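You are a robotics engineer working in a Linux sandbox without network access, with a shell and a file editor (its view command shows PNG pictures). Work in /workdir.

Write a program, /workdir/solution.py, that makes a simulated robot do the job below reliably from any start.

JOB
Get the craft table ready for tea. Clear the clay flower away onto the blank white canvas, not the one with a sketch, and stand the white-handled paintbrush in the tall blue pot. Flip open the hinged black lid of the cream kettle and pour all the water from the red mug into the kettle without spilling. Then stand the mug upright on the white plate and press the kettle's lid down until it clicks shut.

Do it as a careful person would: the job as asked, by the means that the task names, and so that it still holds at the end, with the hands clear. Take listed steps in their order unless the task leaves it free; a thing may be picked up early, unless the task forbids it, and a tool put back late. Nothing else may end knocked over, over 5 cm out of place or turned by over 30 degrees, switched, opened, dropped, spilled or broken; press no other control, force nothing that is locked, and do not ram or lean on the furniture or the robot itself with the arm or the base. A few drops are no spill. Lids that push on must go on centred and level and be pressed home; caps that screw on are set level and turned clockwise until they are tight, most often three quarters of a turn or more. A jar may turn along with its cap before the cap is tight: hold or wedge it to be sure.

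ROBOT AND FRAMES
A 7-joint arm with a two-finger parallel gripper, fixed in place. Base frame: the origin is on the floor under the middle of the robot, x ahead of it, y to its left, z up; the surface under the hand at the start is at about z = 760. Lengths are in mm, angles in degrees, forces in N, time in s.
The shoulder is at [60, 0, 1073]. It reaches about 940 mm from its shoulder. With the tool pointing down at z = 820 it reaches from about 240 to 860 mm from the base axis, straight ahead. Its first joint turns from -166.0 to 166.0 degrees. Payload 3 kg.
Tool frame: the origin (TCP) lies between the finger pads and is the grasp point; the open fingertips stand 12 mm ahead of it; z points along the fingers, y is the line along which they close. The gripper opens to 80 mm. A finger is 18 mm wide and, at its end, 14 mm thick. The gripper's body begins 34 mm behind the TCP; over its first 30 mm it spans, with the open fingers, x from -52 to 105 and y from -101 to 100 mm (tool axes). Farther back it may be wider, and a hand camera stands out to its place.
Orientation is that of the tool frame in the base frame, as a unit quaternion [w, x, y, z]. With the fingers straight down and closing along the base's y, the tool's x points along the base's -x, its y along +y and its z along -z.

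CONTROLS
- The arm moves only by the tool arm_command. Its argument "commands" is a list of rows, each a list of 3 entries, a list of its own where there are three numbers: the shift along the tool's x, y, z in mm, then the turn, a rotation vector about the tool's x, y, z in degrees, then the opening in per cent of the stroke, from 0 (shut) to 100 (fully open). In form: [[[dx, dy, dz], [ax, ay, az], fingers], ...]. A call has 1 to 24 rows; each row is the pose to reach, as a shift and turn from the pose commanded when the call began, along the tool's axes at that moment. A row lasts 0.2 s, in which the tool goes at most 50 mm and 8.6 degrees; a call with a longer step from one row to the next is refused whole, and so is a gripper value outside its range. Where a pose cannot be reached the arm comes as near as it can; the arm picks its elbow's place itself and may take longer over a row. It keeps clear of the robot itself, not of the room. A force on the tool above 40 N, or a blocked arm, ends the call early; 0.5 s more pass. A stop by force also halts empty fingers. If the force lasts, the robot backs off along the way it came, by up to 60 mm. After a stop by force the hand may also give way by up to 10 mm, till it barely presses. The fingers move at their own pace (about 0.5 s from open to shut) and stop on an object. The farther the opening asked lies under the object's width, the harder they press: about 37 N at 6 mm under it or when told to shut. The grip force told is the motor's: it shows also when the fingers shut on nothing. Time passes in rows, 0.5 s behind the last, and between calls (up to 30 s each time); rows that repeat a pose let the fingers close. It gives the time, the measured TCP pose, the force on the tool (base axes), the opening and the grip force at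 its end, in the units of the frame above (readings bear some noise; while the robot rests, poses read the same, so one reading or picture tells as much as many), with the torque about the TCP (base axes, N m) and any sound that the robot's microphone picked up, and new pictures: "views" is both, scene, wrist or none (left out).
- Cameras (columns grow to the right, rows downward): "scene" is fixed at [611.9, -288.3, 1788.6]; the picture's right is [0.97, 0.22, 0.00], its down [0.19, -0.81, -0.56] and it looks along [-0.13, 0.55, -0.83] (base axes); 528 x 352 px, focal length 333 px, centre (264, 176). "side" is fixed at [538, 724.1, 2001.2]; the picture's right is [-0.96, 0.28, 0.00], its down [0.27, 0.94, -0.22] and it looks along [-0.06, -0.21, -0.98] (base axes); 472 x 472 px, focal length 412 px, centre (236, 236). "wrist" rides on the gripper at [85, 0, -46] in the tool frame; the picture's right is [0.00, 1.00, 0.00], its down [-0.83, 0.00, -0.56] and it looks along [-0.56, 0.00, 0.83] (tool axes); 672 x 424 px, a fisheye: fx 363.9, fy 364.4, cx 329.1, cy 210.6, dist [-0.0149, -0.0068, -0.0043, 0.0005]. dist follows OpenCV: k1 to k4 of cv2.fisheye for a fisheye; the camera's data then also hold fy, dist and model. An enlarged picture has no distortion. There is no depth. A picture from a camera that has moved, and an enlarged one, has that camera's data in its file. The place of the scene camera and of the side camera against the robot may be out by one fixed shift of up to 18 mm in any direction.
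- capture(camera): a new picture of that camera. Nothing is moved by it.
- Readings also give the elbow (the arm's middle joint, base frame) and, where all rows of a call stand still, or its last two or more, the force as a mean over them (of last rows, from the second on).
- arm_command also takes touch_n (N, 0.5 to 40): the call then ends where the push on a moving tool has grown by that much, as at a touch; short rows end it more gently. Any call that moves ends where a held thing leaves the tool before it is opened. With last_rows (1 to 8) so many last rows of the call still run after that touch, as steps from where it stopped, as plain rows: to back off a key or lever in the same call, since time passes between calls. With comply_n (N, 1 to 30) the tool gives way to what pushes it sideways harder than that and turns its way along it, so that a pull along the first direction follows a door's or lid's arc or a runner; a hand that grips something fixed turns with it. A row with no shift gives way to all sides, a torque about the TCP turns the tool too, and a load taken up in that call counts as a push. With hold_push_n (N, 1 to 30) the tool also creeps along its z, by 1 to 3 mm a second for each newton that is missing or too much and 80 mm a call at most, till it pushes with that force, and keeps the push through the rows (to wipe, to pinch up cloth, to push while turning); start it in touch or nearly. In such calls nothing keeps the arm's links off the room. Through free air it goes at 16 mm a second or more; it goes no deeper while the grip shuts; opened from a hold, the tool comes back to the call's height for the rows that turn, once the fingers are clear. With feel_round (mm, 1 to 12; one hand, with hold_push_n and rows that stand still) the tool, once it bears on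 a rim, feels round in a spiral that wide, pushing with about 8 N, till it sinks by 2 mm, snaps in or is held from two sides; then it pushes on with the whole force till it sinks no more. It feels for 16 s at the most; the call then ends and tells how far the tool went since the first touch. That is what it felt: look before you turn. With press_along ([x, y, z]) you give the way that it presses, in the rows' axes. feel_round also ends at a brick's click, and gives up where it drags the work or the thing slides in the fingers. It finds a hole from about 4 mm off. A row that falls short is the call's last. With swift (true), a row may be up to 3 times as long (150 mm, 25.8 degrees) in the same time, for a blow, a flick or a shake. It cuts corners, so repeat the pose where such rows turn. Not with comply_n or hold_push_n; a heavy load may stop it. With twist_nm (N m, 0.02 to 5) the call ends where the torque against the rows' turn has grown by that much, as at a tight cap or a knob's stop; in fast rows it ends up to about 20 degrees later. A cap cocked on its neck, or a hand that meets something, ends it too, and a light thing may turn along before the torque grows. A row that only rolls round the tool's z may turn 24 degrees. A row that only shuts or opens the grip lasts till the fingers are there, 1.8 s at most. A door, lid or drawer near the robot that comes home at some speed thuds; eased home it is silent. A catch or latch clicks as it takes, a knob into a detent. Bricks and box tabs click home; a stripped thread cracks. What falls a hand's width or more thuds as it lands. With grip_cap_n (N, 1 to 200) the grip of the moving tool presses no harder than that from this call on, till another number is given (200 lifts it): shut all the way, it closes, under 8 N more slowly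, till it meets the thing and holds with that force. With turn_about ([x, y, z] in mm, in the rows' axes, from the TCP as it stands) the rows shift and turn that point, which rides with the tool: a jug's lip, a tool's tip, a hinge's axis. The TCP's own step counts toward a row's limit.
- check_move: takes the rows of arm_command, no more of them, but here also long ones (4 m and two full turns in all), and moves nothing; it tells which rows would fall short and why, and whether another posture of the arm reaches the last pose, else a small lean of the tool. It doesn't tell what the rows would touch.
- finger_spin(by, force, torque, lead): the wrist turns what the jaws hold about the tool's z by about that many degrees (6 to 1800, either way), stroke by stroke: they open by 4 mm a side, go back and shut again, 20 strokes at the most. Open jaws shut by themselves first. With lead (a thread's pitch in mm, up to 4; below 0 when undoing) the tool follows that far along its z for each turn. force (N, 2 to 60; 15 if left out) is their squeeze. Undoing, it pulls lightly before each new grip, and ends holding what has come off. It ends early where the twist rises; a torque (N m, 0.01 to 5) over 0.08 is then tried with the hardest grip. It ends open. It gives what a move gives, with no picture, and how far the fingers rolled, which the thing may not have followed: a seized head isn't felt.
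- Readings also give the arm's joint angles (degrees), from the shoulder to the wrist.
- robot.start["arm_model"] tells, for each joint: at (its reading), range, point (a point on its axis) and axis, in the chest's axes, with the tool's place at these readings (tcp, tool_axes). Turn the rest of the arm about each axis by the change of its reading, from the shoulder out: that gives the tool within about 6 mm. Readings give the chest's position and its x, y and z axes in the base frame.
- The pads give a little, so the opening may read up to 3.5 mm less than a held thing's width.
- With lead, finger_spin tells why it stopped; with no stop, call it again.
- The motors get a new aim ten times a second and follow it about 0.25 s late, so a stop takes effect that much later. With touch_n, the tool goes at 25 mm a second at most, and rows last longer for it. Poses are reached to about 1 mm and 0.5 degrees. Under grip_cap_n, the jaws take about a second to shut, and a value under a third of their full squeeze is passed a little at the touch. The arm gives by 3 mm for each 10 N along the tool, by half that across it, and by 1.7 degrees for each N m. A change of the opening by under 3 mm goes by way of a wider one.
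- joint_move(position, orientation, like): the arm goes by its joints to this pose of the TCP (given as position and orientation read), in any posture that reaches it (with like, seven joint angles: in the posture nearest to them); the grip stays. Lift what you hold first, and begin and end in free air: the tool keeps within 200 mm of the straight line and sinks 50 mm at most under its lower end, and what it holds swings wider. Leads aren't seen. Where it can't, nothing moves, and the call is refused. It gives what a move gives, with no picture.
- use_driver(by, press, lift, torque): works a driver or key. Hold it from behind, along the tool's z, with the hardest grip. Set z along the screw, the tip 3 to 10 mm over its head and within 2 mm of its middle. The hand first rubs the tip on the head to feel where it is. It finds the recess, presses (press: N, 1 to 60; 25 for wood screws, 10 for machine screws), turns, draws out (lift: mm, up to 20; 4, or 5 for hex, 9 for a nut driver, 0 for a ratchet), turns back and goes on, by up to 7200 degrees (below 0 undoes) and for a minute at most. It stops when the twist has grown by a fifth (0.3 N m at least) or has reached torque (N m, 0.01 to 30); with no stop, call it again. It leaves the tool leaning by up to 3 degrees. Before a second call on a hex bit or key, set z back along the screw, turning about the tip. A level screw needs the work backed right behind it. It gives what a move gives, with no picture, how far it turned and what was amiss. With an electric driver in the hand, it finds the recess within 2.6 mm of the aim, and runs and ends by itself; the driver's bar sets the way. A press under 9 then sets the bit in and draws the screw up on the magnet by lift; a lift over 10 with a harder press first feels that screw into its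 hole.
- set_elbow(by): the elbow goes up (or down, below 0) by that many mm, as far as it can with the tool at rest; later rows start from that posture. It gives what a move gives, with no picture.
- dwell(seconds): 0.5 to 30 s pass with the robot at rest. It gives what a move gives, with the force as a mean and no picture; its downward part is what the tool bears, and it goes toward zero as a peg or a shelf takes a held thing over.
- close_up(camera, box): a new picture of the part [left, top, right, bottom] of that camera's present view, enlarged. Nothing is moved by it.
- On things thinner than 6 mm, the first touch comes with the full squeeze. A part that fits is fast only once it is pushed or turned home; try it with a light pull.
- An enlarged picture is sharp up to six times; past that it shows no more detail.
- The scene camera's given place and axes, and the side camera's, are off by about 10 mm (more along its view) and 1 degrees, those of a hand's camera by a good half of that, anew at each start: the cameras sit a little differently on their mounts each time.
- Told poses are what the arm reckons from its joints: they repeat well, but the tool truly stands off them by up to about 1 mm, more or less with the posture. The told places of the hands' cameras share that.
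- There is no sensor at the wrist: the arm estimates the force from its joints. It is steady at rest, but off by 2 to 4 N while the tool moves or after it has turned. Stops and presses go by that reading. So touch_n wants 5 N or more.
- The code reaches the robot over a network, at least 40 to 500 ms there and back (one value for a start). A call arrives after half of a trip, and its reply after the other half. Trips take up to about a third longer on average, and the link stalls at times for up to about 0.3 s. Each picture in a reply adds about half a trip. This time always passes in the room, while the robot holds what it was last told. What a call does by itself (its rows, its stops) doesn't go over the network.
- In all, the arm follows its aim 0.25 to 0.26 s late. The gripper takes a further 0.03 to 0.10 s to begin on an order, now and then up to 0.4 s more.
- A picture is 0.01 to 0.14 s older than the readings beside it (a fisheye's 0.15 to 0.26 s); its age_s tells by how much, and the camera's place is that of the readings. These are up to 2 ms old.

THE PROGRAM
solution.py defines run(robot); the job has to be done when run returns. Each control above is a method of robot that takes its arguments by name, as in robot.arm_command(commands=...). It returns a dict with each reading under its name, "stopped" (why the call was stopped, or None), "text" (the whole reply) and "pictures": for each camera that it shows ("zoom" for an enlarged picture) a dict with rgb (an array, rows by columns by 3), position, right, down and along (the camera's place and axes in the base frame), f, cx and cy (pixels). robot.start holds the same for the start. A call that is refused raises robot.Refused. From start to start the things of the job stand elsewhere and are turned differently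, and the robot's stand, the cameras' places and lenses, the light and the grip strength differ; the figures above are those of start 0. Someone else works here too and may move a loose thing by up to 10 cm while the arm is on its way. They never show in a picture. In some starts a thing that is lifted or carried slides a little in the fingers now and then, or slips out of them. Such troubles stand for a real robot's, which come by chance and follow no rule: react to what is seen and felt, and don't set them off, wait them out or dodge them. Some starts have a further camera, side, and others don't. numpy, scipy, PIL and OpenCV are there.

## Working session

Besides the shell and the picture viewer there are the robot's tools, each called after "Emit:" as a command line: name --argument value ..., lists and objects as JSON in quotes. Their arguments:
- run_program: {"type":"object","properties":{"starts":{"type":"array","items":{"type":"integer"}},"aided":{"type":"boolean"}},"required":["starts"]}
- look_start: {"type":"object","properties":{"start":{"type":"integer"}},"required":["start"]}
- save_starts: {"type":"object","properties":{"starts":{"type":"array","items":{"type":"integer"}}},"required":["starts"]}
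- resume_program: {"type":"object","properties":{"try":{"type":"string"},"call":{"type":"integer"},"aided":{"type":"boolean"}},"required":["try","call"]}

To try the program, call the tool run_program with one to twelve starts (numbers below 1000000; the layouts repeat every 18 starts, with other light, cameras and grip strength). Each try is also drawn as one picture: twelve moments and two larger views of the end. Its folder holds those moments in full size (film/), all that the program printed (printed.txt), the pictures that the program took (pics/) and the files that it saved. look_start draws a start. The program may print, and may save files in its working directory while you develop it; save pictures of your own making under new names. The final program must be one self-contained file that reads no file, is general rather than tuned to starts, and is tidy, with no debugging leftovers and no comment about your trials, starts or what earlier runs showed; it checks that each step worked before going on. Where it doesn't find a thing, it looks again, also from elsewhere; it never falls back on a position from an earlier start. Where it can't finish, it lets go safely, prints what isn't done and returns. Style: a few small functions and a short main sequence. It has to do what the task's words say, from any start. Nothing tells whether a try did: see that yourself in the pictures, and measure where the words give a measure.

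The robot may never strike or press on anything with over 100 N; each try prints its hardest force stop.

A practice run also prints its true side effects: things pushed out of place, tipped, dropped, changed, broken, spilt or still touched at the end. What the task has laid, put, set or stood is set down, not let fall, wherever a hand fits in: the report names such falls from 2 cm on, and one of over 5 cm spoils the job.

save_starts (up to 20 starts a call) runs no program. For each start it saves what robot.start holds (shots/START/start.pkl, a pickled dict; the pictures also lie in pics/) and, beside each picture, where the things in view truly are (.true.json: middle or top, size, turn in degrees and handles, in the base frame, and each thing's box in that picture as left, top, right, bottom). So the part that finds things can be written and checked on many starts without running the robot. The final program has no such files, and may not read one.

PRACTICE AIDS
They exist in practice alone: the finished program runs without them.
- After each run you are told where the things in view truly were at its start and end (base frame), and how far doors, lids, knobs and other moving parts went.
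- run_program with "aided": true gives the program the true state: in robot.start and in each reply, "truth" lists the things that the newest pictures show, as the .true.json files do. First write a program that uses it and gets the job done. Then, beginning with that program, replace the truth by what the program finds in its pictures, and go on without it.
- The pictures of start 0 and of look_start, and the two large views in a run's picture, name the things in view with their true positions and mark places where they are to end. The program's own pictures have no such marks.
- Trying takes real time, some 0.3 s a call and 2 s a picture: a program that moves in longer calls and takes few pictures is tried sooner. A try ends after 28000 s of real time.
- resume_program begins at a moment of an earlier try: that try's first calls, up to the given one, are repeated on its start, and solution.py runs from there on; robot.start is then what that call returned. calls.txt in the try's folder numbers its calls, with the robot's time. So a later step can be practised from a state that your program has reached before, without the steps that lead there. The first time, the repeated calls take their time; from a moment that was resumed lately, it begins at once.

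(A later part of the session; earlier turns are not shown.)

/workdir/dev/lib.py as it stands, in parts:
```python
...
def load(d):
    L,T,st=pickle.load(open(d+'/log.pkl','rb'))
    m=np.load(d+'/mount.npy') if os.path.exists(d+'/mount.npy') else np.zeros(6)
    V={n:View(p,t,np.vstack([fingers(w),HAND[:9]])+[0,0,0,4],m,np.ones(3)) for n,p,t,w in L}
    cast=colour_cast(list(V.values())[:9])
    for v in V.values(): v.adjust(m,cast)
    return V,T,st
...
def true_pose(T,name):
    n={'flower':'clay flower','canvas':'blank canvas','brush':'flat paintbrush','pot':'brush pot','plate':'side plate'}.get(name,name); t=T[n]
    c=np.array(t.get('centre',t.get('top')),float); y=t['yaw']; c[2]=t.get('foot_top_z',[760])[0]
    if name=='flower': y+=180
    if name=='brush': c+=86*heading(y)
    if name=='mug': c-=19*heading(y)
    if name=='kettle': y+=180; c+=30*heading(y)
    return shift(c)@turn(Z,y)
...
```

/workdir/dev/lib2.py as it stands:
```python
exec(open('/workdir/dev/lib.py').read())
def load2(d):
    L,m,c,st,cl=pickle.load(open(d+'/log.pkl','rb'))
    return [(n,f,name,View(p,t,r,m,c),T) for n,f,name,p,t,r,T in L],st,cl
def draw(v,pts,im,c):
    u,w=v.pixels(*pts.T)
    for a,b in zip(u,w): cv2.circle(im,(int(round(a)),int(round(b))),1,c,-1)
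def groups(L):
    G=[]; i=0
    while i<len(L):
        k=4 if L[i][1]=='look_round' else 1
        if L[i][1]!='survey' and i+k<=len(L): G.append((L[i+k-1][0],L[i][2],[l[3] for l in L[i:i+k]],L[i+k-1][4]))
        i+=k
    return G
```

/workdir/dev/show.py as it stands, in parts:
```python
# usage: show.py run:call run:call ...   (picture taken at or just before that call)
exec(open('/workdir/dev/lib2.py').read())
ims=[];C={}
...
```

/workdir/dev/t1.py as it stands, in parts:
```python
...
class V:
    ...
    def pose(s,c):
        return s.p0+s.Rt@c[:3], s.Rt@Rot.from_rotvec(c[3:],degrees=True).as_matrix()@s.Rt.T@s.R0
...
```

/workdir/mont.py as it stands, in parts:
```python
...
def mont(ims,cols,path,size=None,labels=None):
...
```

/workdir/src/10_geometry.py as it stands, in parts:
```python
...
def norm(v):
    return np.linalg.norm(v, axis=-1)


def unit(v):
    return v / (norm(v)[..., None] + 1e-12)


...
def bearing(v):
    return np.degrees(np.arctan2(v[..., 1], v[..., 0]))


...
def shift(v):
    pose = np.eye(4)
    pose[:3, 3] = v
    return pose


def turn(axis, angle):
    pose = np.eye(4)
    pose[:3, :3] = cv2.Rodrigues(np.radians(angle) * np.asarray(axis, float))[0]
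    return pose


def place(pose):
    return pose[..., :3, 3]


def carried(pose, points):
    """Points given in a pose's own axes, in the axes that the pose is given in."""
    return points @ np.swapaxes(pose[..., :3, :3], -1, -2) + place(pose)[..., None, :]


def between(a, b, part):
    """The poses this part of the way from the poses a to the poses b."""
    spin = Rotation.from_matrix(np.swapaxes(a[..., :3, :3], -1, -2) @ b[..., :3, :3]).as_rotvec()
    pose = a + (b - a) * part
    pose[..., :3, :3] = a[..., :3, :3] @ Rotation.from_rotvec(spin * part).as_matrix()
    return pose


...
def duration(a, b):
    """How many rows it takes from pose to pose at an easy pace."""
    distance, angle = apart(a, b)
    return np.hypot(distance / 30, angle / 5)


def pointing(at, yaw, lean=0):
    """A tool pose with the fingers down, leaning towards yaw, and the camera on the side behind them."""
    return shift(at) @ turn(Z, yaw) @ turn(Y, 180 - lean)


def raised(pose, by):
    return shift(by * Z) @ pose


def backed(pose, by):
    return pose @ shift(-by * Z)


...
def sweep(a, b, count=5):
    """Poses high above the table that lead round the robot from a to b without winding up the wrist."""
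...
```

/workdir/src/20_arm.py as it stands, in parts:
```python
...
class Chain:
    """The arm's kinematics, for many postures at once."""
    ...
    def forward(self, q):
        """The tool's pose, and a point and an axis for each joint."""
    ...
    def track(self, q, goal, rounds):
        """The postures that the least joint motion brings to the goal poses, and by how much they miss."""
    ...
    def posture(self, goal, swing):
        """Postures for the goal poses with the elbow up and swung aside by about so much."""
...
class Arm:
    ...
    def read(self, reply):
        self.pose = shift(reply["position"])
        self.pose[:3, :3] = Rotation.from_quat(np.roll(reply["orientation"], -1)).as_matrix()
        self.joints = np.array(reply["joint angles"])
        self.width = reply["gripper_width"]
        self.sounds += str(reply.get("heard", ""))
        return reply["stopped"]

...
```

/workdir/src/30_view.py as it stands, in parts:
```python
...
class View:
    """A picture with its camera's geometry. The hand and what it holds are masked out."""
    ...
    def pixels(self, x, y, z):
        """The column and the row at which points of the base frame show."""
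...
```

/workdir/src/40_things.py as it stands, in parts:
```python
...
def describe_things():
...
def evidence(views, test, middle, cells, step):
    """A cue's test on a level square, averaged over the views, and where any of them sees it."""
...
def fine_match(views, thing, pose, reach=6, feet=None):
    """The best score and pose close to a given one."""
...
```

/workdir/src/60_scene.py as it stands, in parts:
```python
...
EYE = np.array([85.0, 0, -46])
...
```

```bash
cd /workdir && export OMP_NUM_THREADS=1 OPENBLAS_NUM_THREADS=1 && grep "plan pot approach" runs/010*/notes.txt | cut -d: -f1,2 | sed 's/runs.010_//; s/.notes.txt.*approach//' ; grep "pour_water n" runs/010*/notes.txt | sed 's/runs.010_//; s/.notes.txt.*pour_water//'; grep -B6 "^\[199" runs/010_start17/notes.txt | cut -c1-140; cat > dev/t13.py <<'E'
exec(open('dev/lib2.py').read())
st=pickle.load(open('shots/0/start.pkl','rb')); c=Chain(st)
_,P,A=c.forward(np.zeros((1,7))); print(P[0].round(),A[0].round(1))
def roll(q,poses):
    for a,b in zip(poses,poses[1:]):
        for part in np.linspace(0,1,int(duration(a,b))+2)[1:]: q,m=c.track(q,between(a,b,part)[None],3)
        print(q[0].round(),'elbow',c.forward(q)[1][0,3].round())
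    return q
import re
l=[l for l in open('runs/010_start10/notes.txt') if 'plan pot approach' in l][0]
tw,lean=map(float,re.search(r'twist (\S+) lean (\S+)',l).groups()); p=np.array(l.split('[')[-1].strip(']\n').split(),float)
away=pointing(p,bearing(p)+tw,lean); pose=backed(away,-90); look=pointing(p,bearing(p)+tw,20); look=shift([966,-21,854]-carried(look,np.array([EYE+206*unit(np.array((-.4,.3,1)))]))[0])@look
W=[sweep(look,look,1)[0],look,raised(pose,115),pose,away,sweep(away,away,1)[0]]
for sw in (0,-35,35): print(sw); roll(c.posture(W[0][None],sw),W)
E
python dev/t13.py
```

```text
start1 n 171 0.6s pref 0.2 effort 0.1 miss 0.0 gap 30 twist -22 lean 60 [814. 121. 928.]
start10 n 171 0.6s pref 1.7 effort 3.4 miss 1.3 gap 20 twist -33 lean 74 [903.  20. 906.]
start11 n 171 0.5s pref 0.6 effort 1.6 miss 0.3 gap 19 twist -55 lean 70 [864. 226. 914.]
start16 n 171 0.4s pref 0.8 effort 0.4 miss 0.0 gap 21 twist 33 lean 62 [ 753. -108.  911.]
start17 n 171 0.7s pref 0.7 effort 0.4 miss 0.1 gap 27 twist -65 lean 70 [ 701. -518.  914.]
start2 n 171 0.4s pref 0.9 effort 0.0 miss 0.0 gap 28 twist -55 lean 70 [822. 143. 914.]
start3 n 171 0.4s pref 2.0 effort 19.1 miss 0.0 gap 5 twist -65 lean 74 [855. 153. 891.]
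start4 n 171 0.4s pref 0.9 effort 8.1 miss 0.7 gap 12 twist -55 lean 60 [900.  74. 928.]
start5 n 171 0.5s pref 0.4 effort 3.2 miss 0.4 gap 17 twist -44 lean 60 [897.  91. 928.]
start6 n 171 0.4s pref 0.3 effort 0.1 miss 0.0 gap 34 twist -33 lean 60 [842. 132. 929.]
start7 n 171 0.4s pref 0.6 effort 0.6 miss 0.1 gap 21 twist -55 lean 60 [892. -18. 928.]
start8 n 171 0.7s pref 1.6 effort 15.9 miss 2.9 gap 6 twist -54 lean 74 [887.  84. 892.]
start1 n 144 0.7s pref 4.2 effort 0.0 miss 0.0 gap 29 twist 71 lean -96 [ 404.  464. 1120.]
start16 n 144 0.6s pref 4.2 effort 0.1 miss 0.0 gap 28 twist -103 lean -96 [ 328.  305. 1121.]
start17 n 144 1.1s pref 4.2 effort 0.0 miss 0.0 gap 29 twist 76 lean -96 [ 580.  -62. 1121.]
start5 n 144 0.7s pref 4.2 effort 0.0 miss 0.0 gap 28 twist 80 lean -96 [ 380.  446. 1120.]
start7 n 144 0.8s pref 4.2 effort 0.1 miss 0.0 gap 29 twist -100 lean -96 [ 239.  285. 1121.]
start8 n 144 0.6s pref 4.2 effort 0.8 miss 0.0 gap 20 twist 30 lean -96 [ 439.  362. 1121.]
[188 272s] match kettle 4 0.152 err(4.1,-2.7,0|0.1)
[188 272s] lid 0
[189 274s] plan kettle approach n 36 0.1s pref 0.0 effort 0.0 miss 0.0 gap 33 twist -56 lean 30 [ 483.   42. 1099.]
[194 280s] match kettle 1 0.212 err(1.7,-1.9,0|-0.3)
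[197 289s]    arm {'grip_cap_n': 18} z 983.6 w 23.0 F [2.6, 1.8, -0.4]  
[198 292s]    TRUTH kettle lid [545.0, -36.0, 959.0] None -> [536.0, -26.0, 996.0] None tilt None 40.0
[199 296s]    TRUTH kettle lid [536.0, -26.0, 996.0] None -> [511.0, 4.0, 1013.0] None tilt None 65.3
[199 296s]    TRUTH kettle [527.0, -14.0, 858.0] 129.0 -> [522.0, -9.0, 861.0] 128.0 tilt 4 
[[  60.   -0. 1073.]
 [  60.   -0. 1073.]
 [  60.   -0. 1389.]
 [ 142.   -0. 1389.]
 [  60.   -0. 1773.]
 [  60.   -0. 1773.]
 [ -28.   -0. 1880.]] [[ 0.  0.  1.]
 [ 0.  1.  0.]
 [-0. -0.  1.]
 [-0.  1. -0.]
 [-0.  0.  1.]
 [-0.  1. -0.]
 [ 0.  0.  1.]]
0
[ -1.  57.  -0.  48. -12.  58.  35.] elbow [ 369.   -8. 1178.]
[ 21.  72. -49.  51. -42.  14.  95.] elbow [ 378.   56. 1120.]
[ 17.  87. -52.  37. -41.  17. 103.] elbow [ 384.   28. 1040.]
[ 44.  79. -69.  77. -47.   3. 119.] elbow [ 340.  164. 1103.]
[ 105.   52. -117.  140.  -62.   -7.  107.] elbow [  72.  236. 1299.]
-35
[-14.  60.  28.  47. -39.  62.  43.] elbow [ 370.  -39. 1168.]
[  4.  64.  -8.  47. -88.  28. 105.] elbow [ 380.    9. 1137.]
[  3.  81.  -9.  33. -89.  29. 109.] elbow [ 385.    5. 1042.]
[  13.   55.  -12.   74. -108.   34.  119.] elbow [ 360.   52. 1190.]
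[ -16.  -18.   21.  136. -100.   32.  119.] elbow [  47.   35. 1397.]
35
[ 11.  59. -27.  48.  15.  58.  26.] elbow [ 371.   24. 1171.]
[ 29.  83. -70.  54.   6.  10.  69.] elbow [ 375.   86. 1081.]
[ 23.  98. -78.  41.   7.  13.  83.] elbow [ 378.   46. 1013.]
[ 49.  90. -74.  82.   9.  -1.  79.] elbow [ 329.  184. 1050.]
[ 106.   54. -108.  146.   -4.   -9.   56.] elbow [  68.  251. 1282.]
```

```bash
cd /workdir && export OMP_NUM_THREADS=1 OPENBLAS_NUM_THREADS=1 && cat > dev/cache.py <<'E'
# splits logs into per-thing caches: cache/<thing>/<run>_<call>.pkl
exec(open('/workdir/dev/lib2.py').read())
for d in sys.argv[1:]:
    L,m,c,st,cl=pickle.load(open(d+'/log.pkl','rb'))[:5]; i=0; r=d.split('/')[-1].replace('_start','s')
    os.makedirs('cache/run',exist_ok=True); pickle.dump((st,cl,L[10][-1]),open(f'cache/run/{r}.pkl','wb'))
    while i<len(L):
        k={'look_round':4,'survey':11}.get(L[i][1],1); g=L[i:i+k]; i+=k
        if len(g)<k: break
        name=g[0][2] if g[0][1] in('look_round','approach') else g[0][1]; os.makedirs('cache/'+name,exist_ok=True)
        pickle.dump(([x[3:6] for x in g],m,c,g[-1][-1]),open(f'cache/{name}/{r}_{g[-1][0]}.pkl','wb'))
E
python dev/cache.py runs/009* runs/010*; cat >> dev/lib2.py <<'E'
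def cached(name,pat='*'):
    for f in sorted(glob.glob(f'/workdir/cache/{name}/{pat}.pkl')):
        g,m,c,T=pickle.load(open(f,'rb')); yield f.split('/')[-1][:-4],[View(*x,m,c) for x in g],T
def cue_values(vs,th,pose,step=.8):
    out=[]; yaw=bearing(pose[:3,0]); cells=int(th.size/step)+4
    for cue in th.cues:
        v,sh=evidence(vs,cue.test,place(pose)+cue.points[0,2]*Z,cells,step); o=np.rint(carried(turn(Z,yaw),cue.points)[:,:2]/step).astype(int); i=(o+cells)@(1,2*cells+1)
        out.append((v[i]@np.exp(-1j*cue.order*np.radians(cue.normals+yaw))).real/max(sh[i].sum(),.3*len(i)))
    return np.array(out)
def crop(v,p,r,size=200):
    u,w=(float(a) for a in v.pixels(*p)); k=r*v.focal[0]/norm(p-place(v.pose))
    return cv2.warpAffine(v.rgb,np.array([[2*k/size,0,u-k],[0,2*k/size,w-k]]),(size,size),flags=cv2.WARP_INVERSE_MAP|cv2.INTER_LINEAR)
def aimed(v,p):
    u,w=v.pixels(*p); return 30<u<640 and 20<w<330 and norm(p-place(v.pose))<520
E
for d in cache/*; do echo $d $(ls $d | wc -l); done | tr '\n' ' '; cat > dev/t14.py <<'E'
exec(open('dev/lib2.py').read())
th=describe_things()[4]; R=[]
for n,vs,T in cached('kettle'):
    p=true_pose(T,'kettle')
    if T['kettle lid']['now']<40 or not aimed(vs[0],place(p)+197*Z): continue
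    s,q=fine_match(vs,th,p); R.append((s,n+' %.3f'%s,crop(vs[0],place(p)+200*Z,170,225)))
R.sort(key=lambda r:r[0]); seen={}; K=[]
for r in R:
    k=r[1].split('_')[0]; seen[k]=seen.get(k,0)+1
    if seen[k]<=2: K.append(r)
mont([r[2] for r in K[:21]],7,'v/a.png',labels=[r[1] for r in K[:21]])
E
python dev/t14.py
```

```text
cache/brush 28 cache/canvas 40 cache/flower 43 cache/kettle 133 cache/mug 28 cache/plate 12 cache/pot 40 cache/run 13 cache/survey 20 
```

View /workdir/v/a.png

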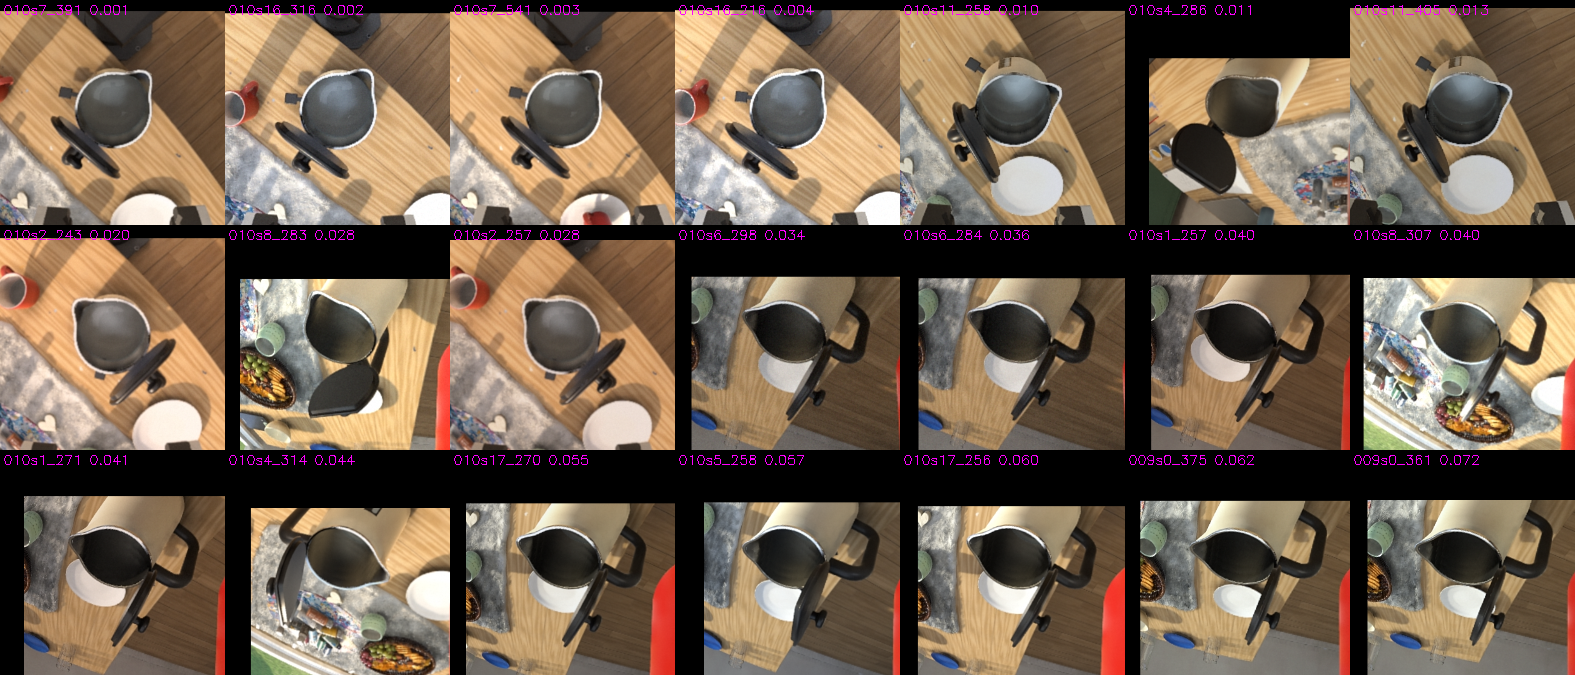

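```bash
cd /workdir && ls . src dev runs cache && cat mk.sh && wc -l src/* && cat src/10_geometry.py src/20_arm.py
```

```text
.:
__pycache__
cache
dev
mk.sh
mont.py
nt.sh
pics
runs
shots
solution.py
src
start0
tr.py
v

cache:
brush
canvas
flower
kettle
mug
plate
pot
run
survey

dev:
base0.py
cache.py
collect.py
e1.py
e2.py
e3.py
e4.py
lib.py
lib2.py
show.py
t1.py
t10.py
t11.py
t12.py
t13.py
t14.py
t2.py
t3.py
t4.py
t5.py
t6.py
t7.py
t8.py
t9.py
trace.py

runs:
002_start0
003_start0
004_start0
005_start0
006_start11
006_start12
006_start16
006_start17
006_start2
006_start7
007_start0
008_start0
009_start0
010_start1
010_start10
010_start11
010_start16
010_start17
010_start2
010_start3
010_start4
010_start5
010_start6
010_start7
010_start8

src:
10_geometry.py
20_arm.py
30_view.py
40_things.py
50_plan.py
60_scene.py
70_steps.py
cat /workdir/src/*.py $1 > /workdir/solution.py && python -m py_compile /workdir/solution.py && wc -l /workdir/solution.py
  126 src/10_geometry.py
  135 src/20_arm.py
  133 src/30_view.py
  237 src/40_things.py
   39 src/50_plan.py
  181 src/60_scene.py
  249 src/70_steps.py
 1100 total
"""Gets the craft table ready for tea. Lengths are in mm, angles in degrees, poses are 4 x 4 matrices."""
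import itertools
from collections import namedtuple

import cv2
import numpy as np
from scipy import ndimage
from scipy.optimize import least_squares
from scipy.spatial import cKDTree
from scipy.spatial.transform import Rotation

TABLE = 760.0
TRAVEL_HEIGHT = TABLE + 420
REACH = 1080
X, Y, Z = np.eye(3)


class Setback(Exception):
    """A step did not work out."""


def require(condition, trouble):
    if not condition:
        raise Setback(trouble)


# ---------------------------------------------------------------- geometry

def norm(v):
    return np.linalg.norm(v, axis=-1)


def unit(v):
    return v / (norm(v)[..., None] + 1e-12)


def heading(angle):
    a = np.radians(angle)
    return np.stack([np.cos(a), np.sin(a), np.zeros_like(a)], axis=-1)


def bearing(v):
    return np.degrees(np.arctan2(v[..., 1], v[..., 0]))


def wrapped(angle):
    return (angle + 180) % 360 - 180


def shift(v):
    pose = np.eye(4)
    pose[:3, 3] = v
    return pose


def turn(axis, angle):
    pose = np.eye(4)
    pose[:3, :3] = cv2.Rodrigues(np.radians(angle) * np.asarray(axis, float))[0]
    return pose


def place(pose):
    return pose[..., :3, 3]


def carried(pose, points):
    """Points given in a pose's own axes, in the axes that the pose is given in."""
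    return points @ np.swapaxes(pose[..., :3, :3], -1, -2) + place(pose)[..., None, :]


def between(a, b, part):
    """The poses this part of the way from the poses a to the poses b."""
    spin = Rotation.from_matrix(np.swapaxes(a[..., :3, :3], -1, -2) @ b[..., :3, :3]).as_rotvec()
    pose = a + (b - a) * part
    pose[..., :3, :3] = a[..., :3, :3] @ Rotation.from_rotvec(spin * part).as_matrix()
    return pose


def apart(a, b):
    """The distance and the angle between poses."""
    cosine = ((a[..., :3, :3] * b[..., :3, :3]).sum(axis=(-1, -2)) - 1) / 2
    return norm(place(b) - place(a)), np.degrees(np.arccos(np.clip(cosine, -1, 1)))


def duration(a, b):
    """How many rows it takes from pose to pose at an easy pace."""
    distance, angle = apart(a, b)
    return np.hypot(distance / 30, angle / 5)


def pointing(at, yaw, lean=0):
    """A tool pose with the fingers down, leaning towards yaw, and the camera on the side behind them."""
    return shift(at) @ turn(Z, yaw) @ turn(Y, 180 - lean)


def raised(pose, by):
    return shift(by * Z) @ pose


def backed(pose, by):
    return pose @ shift(-by * Z)


def yaw_and_lean(pose):
    yaw = bearing(pose[:3, 1]) - 90
    return yaw, np.degrees(np.arctan2(pose[:3, 2] @ heading(yaw), -pose[2, 2]))


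def sweep(a, b, count=5):
    """Poses high above the table that lead round the robot from a to b without winding up the wrist."""
    def polar(pose):
        around, (yaw, lean) = bearing(place(pose)), yaw_and_lean(pose)
        return around, np.clip(norm(pose[:2, 3]), 380, 620), max(pose[2, 3], TRAVEL_HEIGHT), wrapped(yaw - around), lean

    return [pointing(radius * heading(around) + height * Z, around + twist, lean)
            for around, radius, height, twist, lean in np.linspace(polar(a), polar(b), count)]


def ring(radius, height, count=36, first=0, last=360):
    return radius * heading(first + (np.arange(count) + 0.5) * (last - first) / count) + height * Z


def balls(radius, a, b=None, count=1):
    """A row of balls, each as x, y, z and radius."""
    return np.c_[np.linspace(a, a if b is None else b, count), np.full(count, radius)]


# ---------------------------------------------------------------- the arm

HAND = np.vstack([
    balls(20, (0, -85, -53), (0, 85, -53), 9), balls(29, (0, -75, -85), (0, 75, -85), 5),
    balls(18, (-40, 0, -62), (-40, 0, -82), 2), balls(23, (94, 0, -72)), balls(12, (60, 0, -90)),
    balls(30, (0, -62, -128), (0, 62, -128), 2), balls(50, (0, 0, -135), (0, 0, -250), 3)])
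FOREARM_RADIUS = 58


def fingers(width):
    return np.vstack([balls(10, (0, side * (width / 2 + 7), 3), (0, side * (width / 2 + 17), -27), 3)
                      for side in (-1, 1)])


class Chain:
    """The arm's kinematics, for many postures at once."""

    def __init__(self, start):
        model = start["arm_model"]
        chest = shift(start["chest position"])
        chest[:3, :3] = np.transpose(start["chest axes"])
        tool = shift(model["tcp"])
        tool[:3, :3] = np.transpose(model["tool_axes"])
        self.tool = chest @ tool
        self.points = carried(chest, np.array(model["point"]))
        self.axes = unit(np.array(model["axis"])) @ chest[:3, :3].T
        self.at = np.array(model["at"])
        self.low, self.high = np.transpose(model["range"])

    def forward(self, q):
        """The tool's pose, and a point and an axis for each joint."""
        link = np.tile(np.eye(4), (len(q), 1, 1))
        points, axes = [], []
        for point, axis, angle in zip(self.points, self.axes, np.radians(q - self.at).T[..., None, None]):
            points.append(link[:, :3, :3] @ point + place(link))
            axes.append(link[:, :3, :3] @ axis)
            k = np.cross(np.eye(3), axis)
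            link[:, :3, :3] = link[:, :3, :3] @ (np.eye(3) + np.sin(angle) * k + (1 - np.cos(angle)) * (k @ k))
            link[:, :3, 3] = points[-1] - link[:, :3, :3] @ point
        return link @ self.tool, np.stack(points, 1), np.stack(axes, 1)

    def track(self, q, goal, rounds):
        """The postures that the least joint motion brings to the goal poses, and by how much they miss."""
        for _ in range(rounds):
            tool, points, axes = self.forward(q)
            spin = Rotation.from_matrix(goal[:, :3, :3] @ np.swapaxes(tool[:, :3, :3], 1, 2)).as_rotvec()
            error = np.c_[(place(goal) - place(tool)) / 300, spin]
            effect = np.concatenate([np.cross(axes, place(tool)[:, None] - points) / 300, axes], axis=2)
            step = effect @ np.linalg.solve(np.swapaxes(effect, 1, 2) @ effect + 1e-3 * np.eye(6), error[..., None])
            step = np.degrees(step[..., 0])
            q = np.clip(q + step / np.maximum(1, norm(step) / 30)[:, None], self.low, self.high)
        return q, 300 * norm(error)

    def posture(self, goal, swing):
        """Postures for the goal poses with the elbow up and swung aside by about so much."""
        towards = bearing(place(goal) - 150 * goal[:, :3, 2] - self.points[0])
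        yaw = np.degrees(np.arctan2(-goal[:, 1, 0] - goal[:, 0, 1], goal[:, 1, 1] - goal[:, 0, 0]))
        middle = (self.low[6] + self.high[6]) / 2
        q = np.tile([0.0, 0, 0, 110, 0, 70, 0], (len(goal), 1))
        q[:, 0], q[:, 2], q[:, 6] = towards + swing, -swing, wrapped(towards - yaw - middle) + middle
        return self.track(q, goal, 14)[0]

    def forearm(self, q):
        """The middles of balls that cover the forearm."""
        _, points, axes = self.forward(q)
        return np.stack([points[:, 4] - back * axes[:, 4] + aside * axes[:, 5]
                         for back, aside in ((0, 0), (0, 72), (80, 60), (160, 25), (230, 0), (310, 0))], 1)

    def strain(self, q):
        """Zero for an easy posture; it grows near the joints' stops, at full stretch and with the elbow far back."""
        room = np.minimum(q - self.low, self.high - q).min(axis=1)
        return sum(np.maximum(0, lack) ** 2 for lack in (1 - room / 12, (42 - q[:, 3]) / 12, (-50 - q[:, 1]) / 12))


class Arm:
    """Moves the tool to poses in the base frame and keeps the newest reading."""

    def __init__(self, robot):
        self.robot = robot
        self.chain = Chain(robot.start)
        self.opening = 100.0
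        self.sounds = ""
        self.read(robot.start)

    def read(self, reply):
        self.pose = shift(reply["position"])
        self.pose[:3, :3] = Rotation.from_quat(np.roll(reply["orientation"], -1)).as_matrix()
        self.joints = np.array(reply["joint angles"])
        self.width = reply["gripper_width"]
        self.sounds += str(reply.get("heard", ""))
        return reply["stopped"]

    def call(self, control, **arguments):
        """Gives the reason if the call was stopped or refused."""
        try:
            return self.read(control(**arguments))
        except self.robot.Refused as refusal:
            return str(refusal)

    def rows(self, poses, **options):
        steps = np.linalg.inv(self.pose) @ np.array(poses)
        spins = Rotation.from_matrix(steps[:, :3, :3]).as_rotvec(degrees=True)
        rows = [[step.tolist(), spin.tolist(), self.opening] for step, spin in zip(place(steps), spins)]
        return self.call(self.robot.arm_command, commands=rows, **options)

    def move(self, *goals, pace=1.0):
        """Goes straight from goal to goal, starting and stopping softly."""
        way = np.array([self.pose, *goals])
        times = np.cumsum([0, *(duration(way[:-1], way[1:]) / pace + 0.01)])
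        count = int(times[-1]) + 2
        calls = -(-count // 24)
        ease = (1 - np.cos(np.linspace(0, np.pi, -(-count // calls) + 1)[1:])) / 2
        for call in range(calls):
            marks = np.interp((call + ease) / calls * times[-1], times, np.arange(len(way))) - 1e-9
            poses = [between(way[int(mark)], way[int(mark) + 1], mark % 1) for mark in marks]
            stopped = self.rows(poses)
            require(not stopped and max(apart(self.pose, poses[-1])) < 10, stopped or "the arm fell short")

    def feel(self, goal, force=7):
        """Creeps towards the goal; tells whether something was touched on the way."""
        count = int(np.clip(apart(self.pose, goal)[0] / 2, 2, 24))
        parts = np.linspace(0, 1, count + 1)[1:]
        return bool(self.rows([between(self.pose, goal, part) for part in parts], touch_n=force))

    def jaws(self, width, force=200):
        self.opening = float(np.clip(width / 0.8, 0, 100))
        self.rows([self.pose] * 2, grip_cap_n=force)

    def swing_to(self, goal, posture):
        """Goes by the joints into a given posture, or else straight to its pose."""
        quaternion = np.roll(Rotation.from_matrix(goal[:3, :3]).as_quat(), 1)
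        if self.call(self.robot.joint_move, position=place(goal).tolist(), orientation=quaternion.tolist(),
                     like=posture.tolist()):
            self.move(goal)
```

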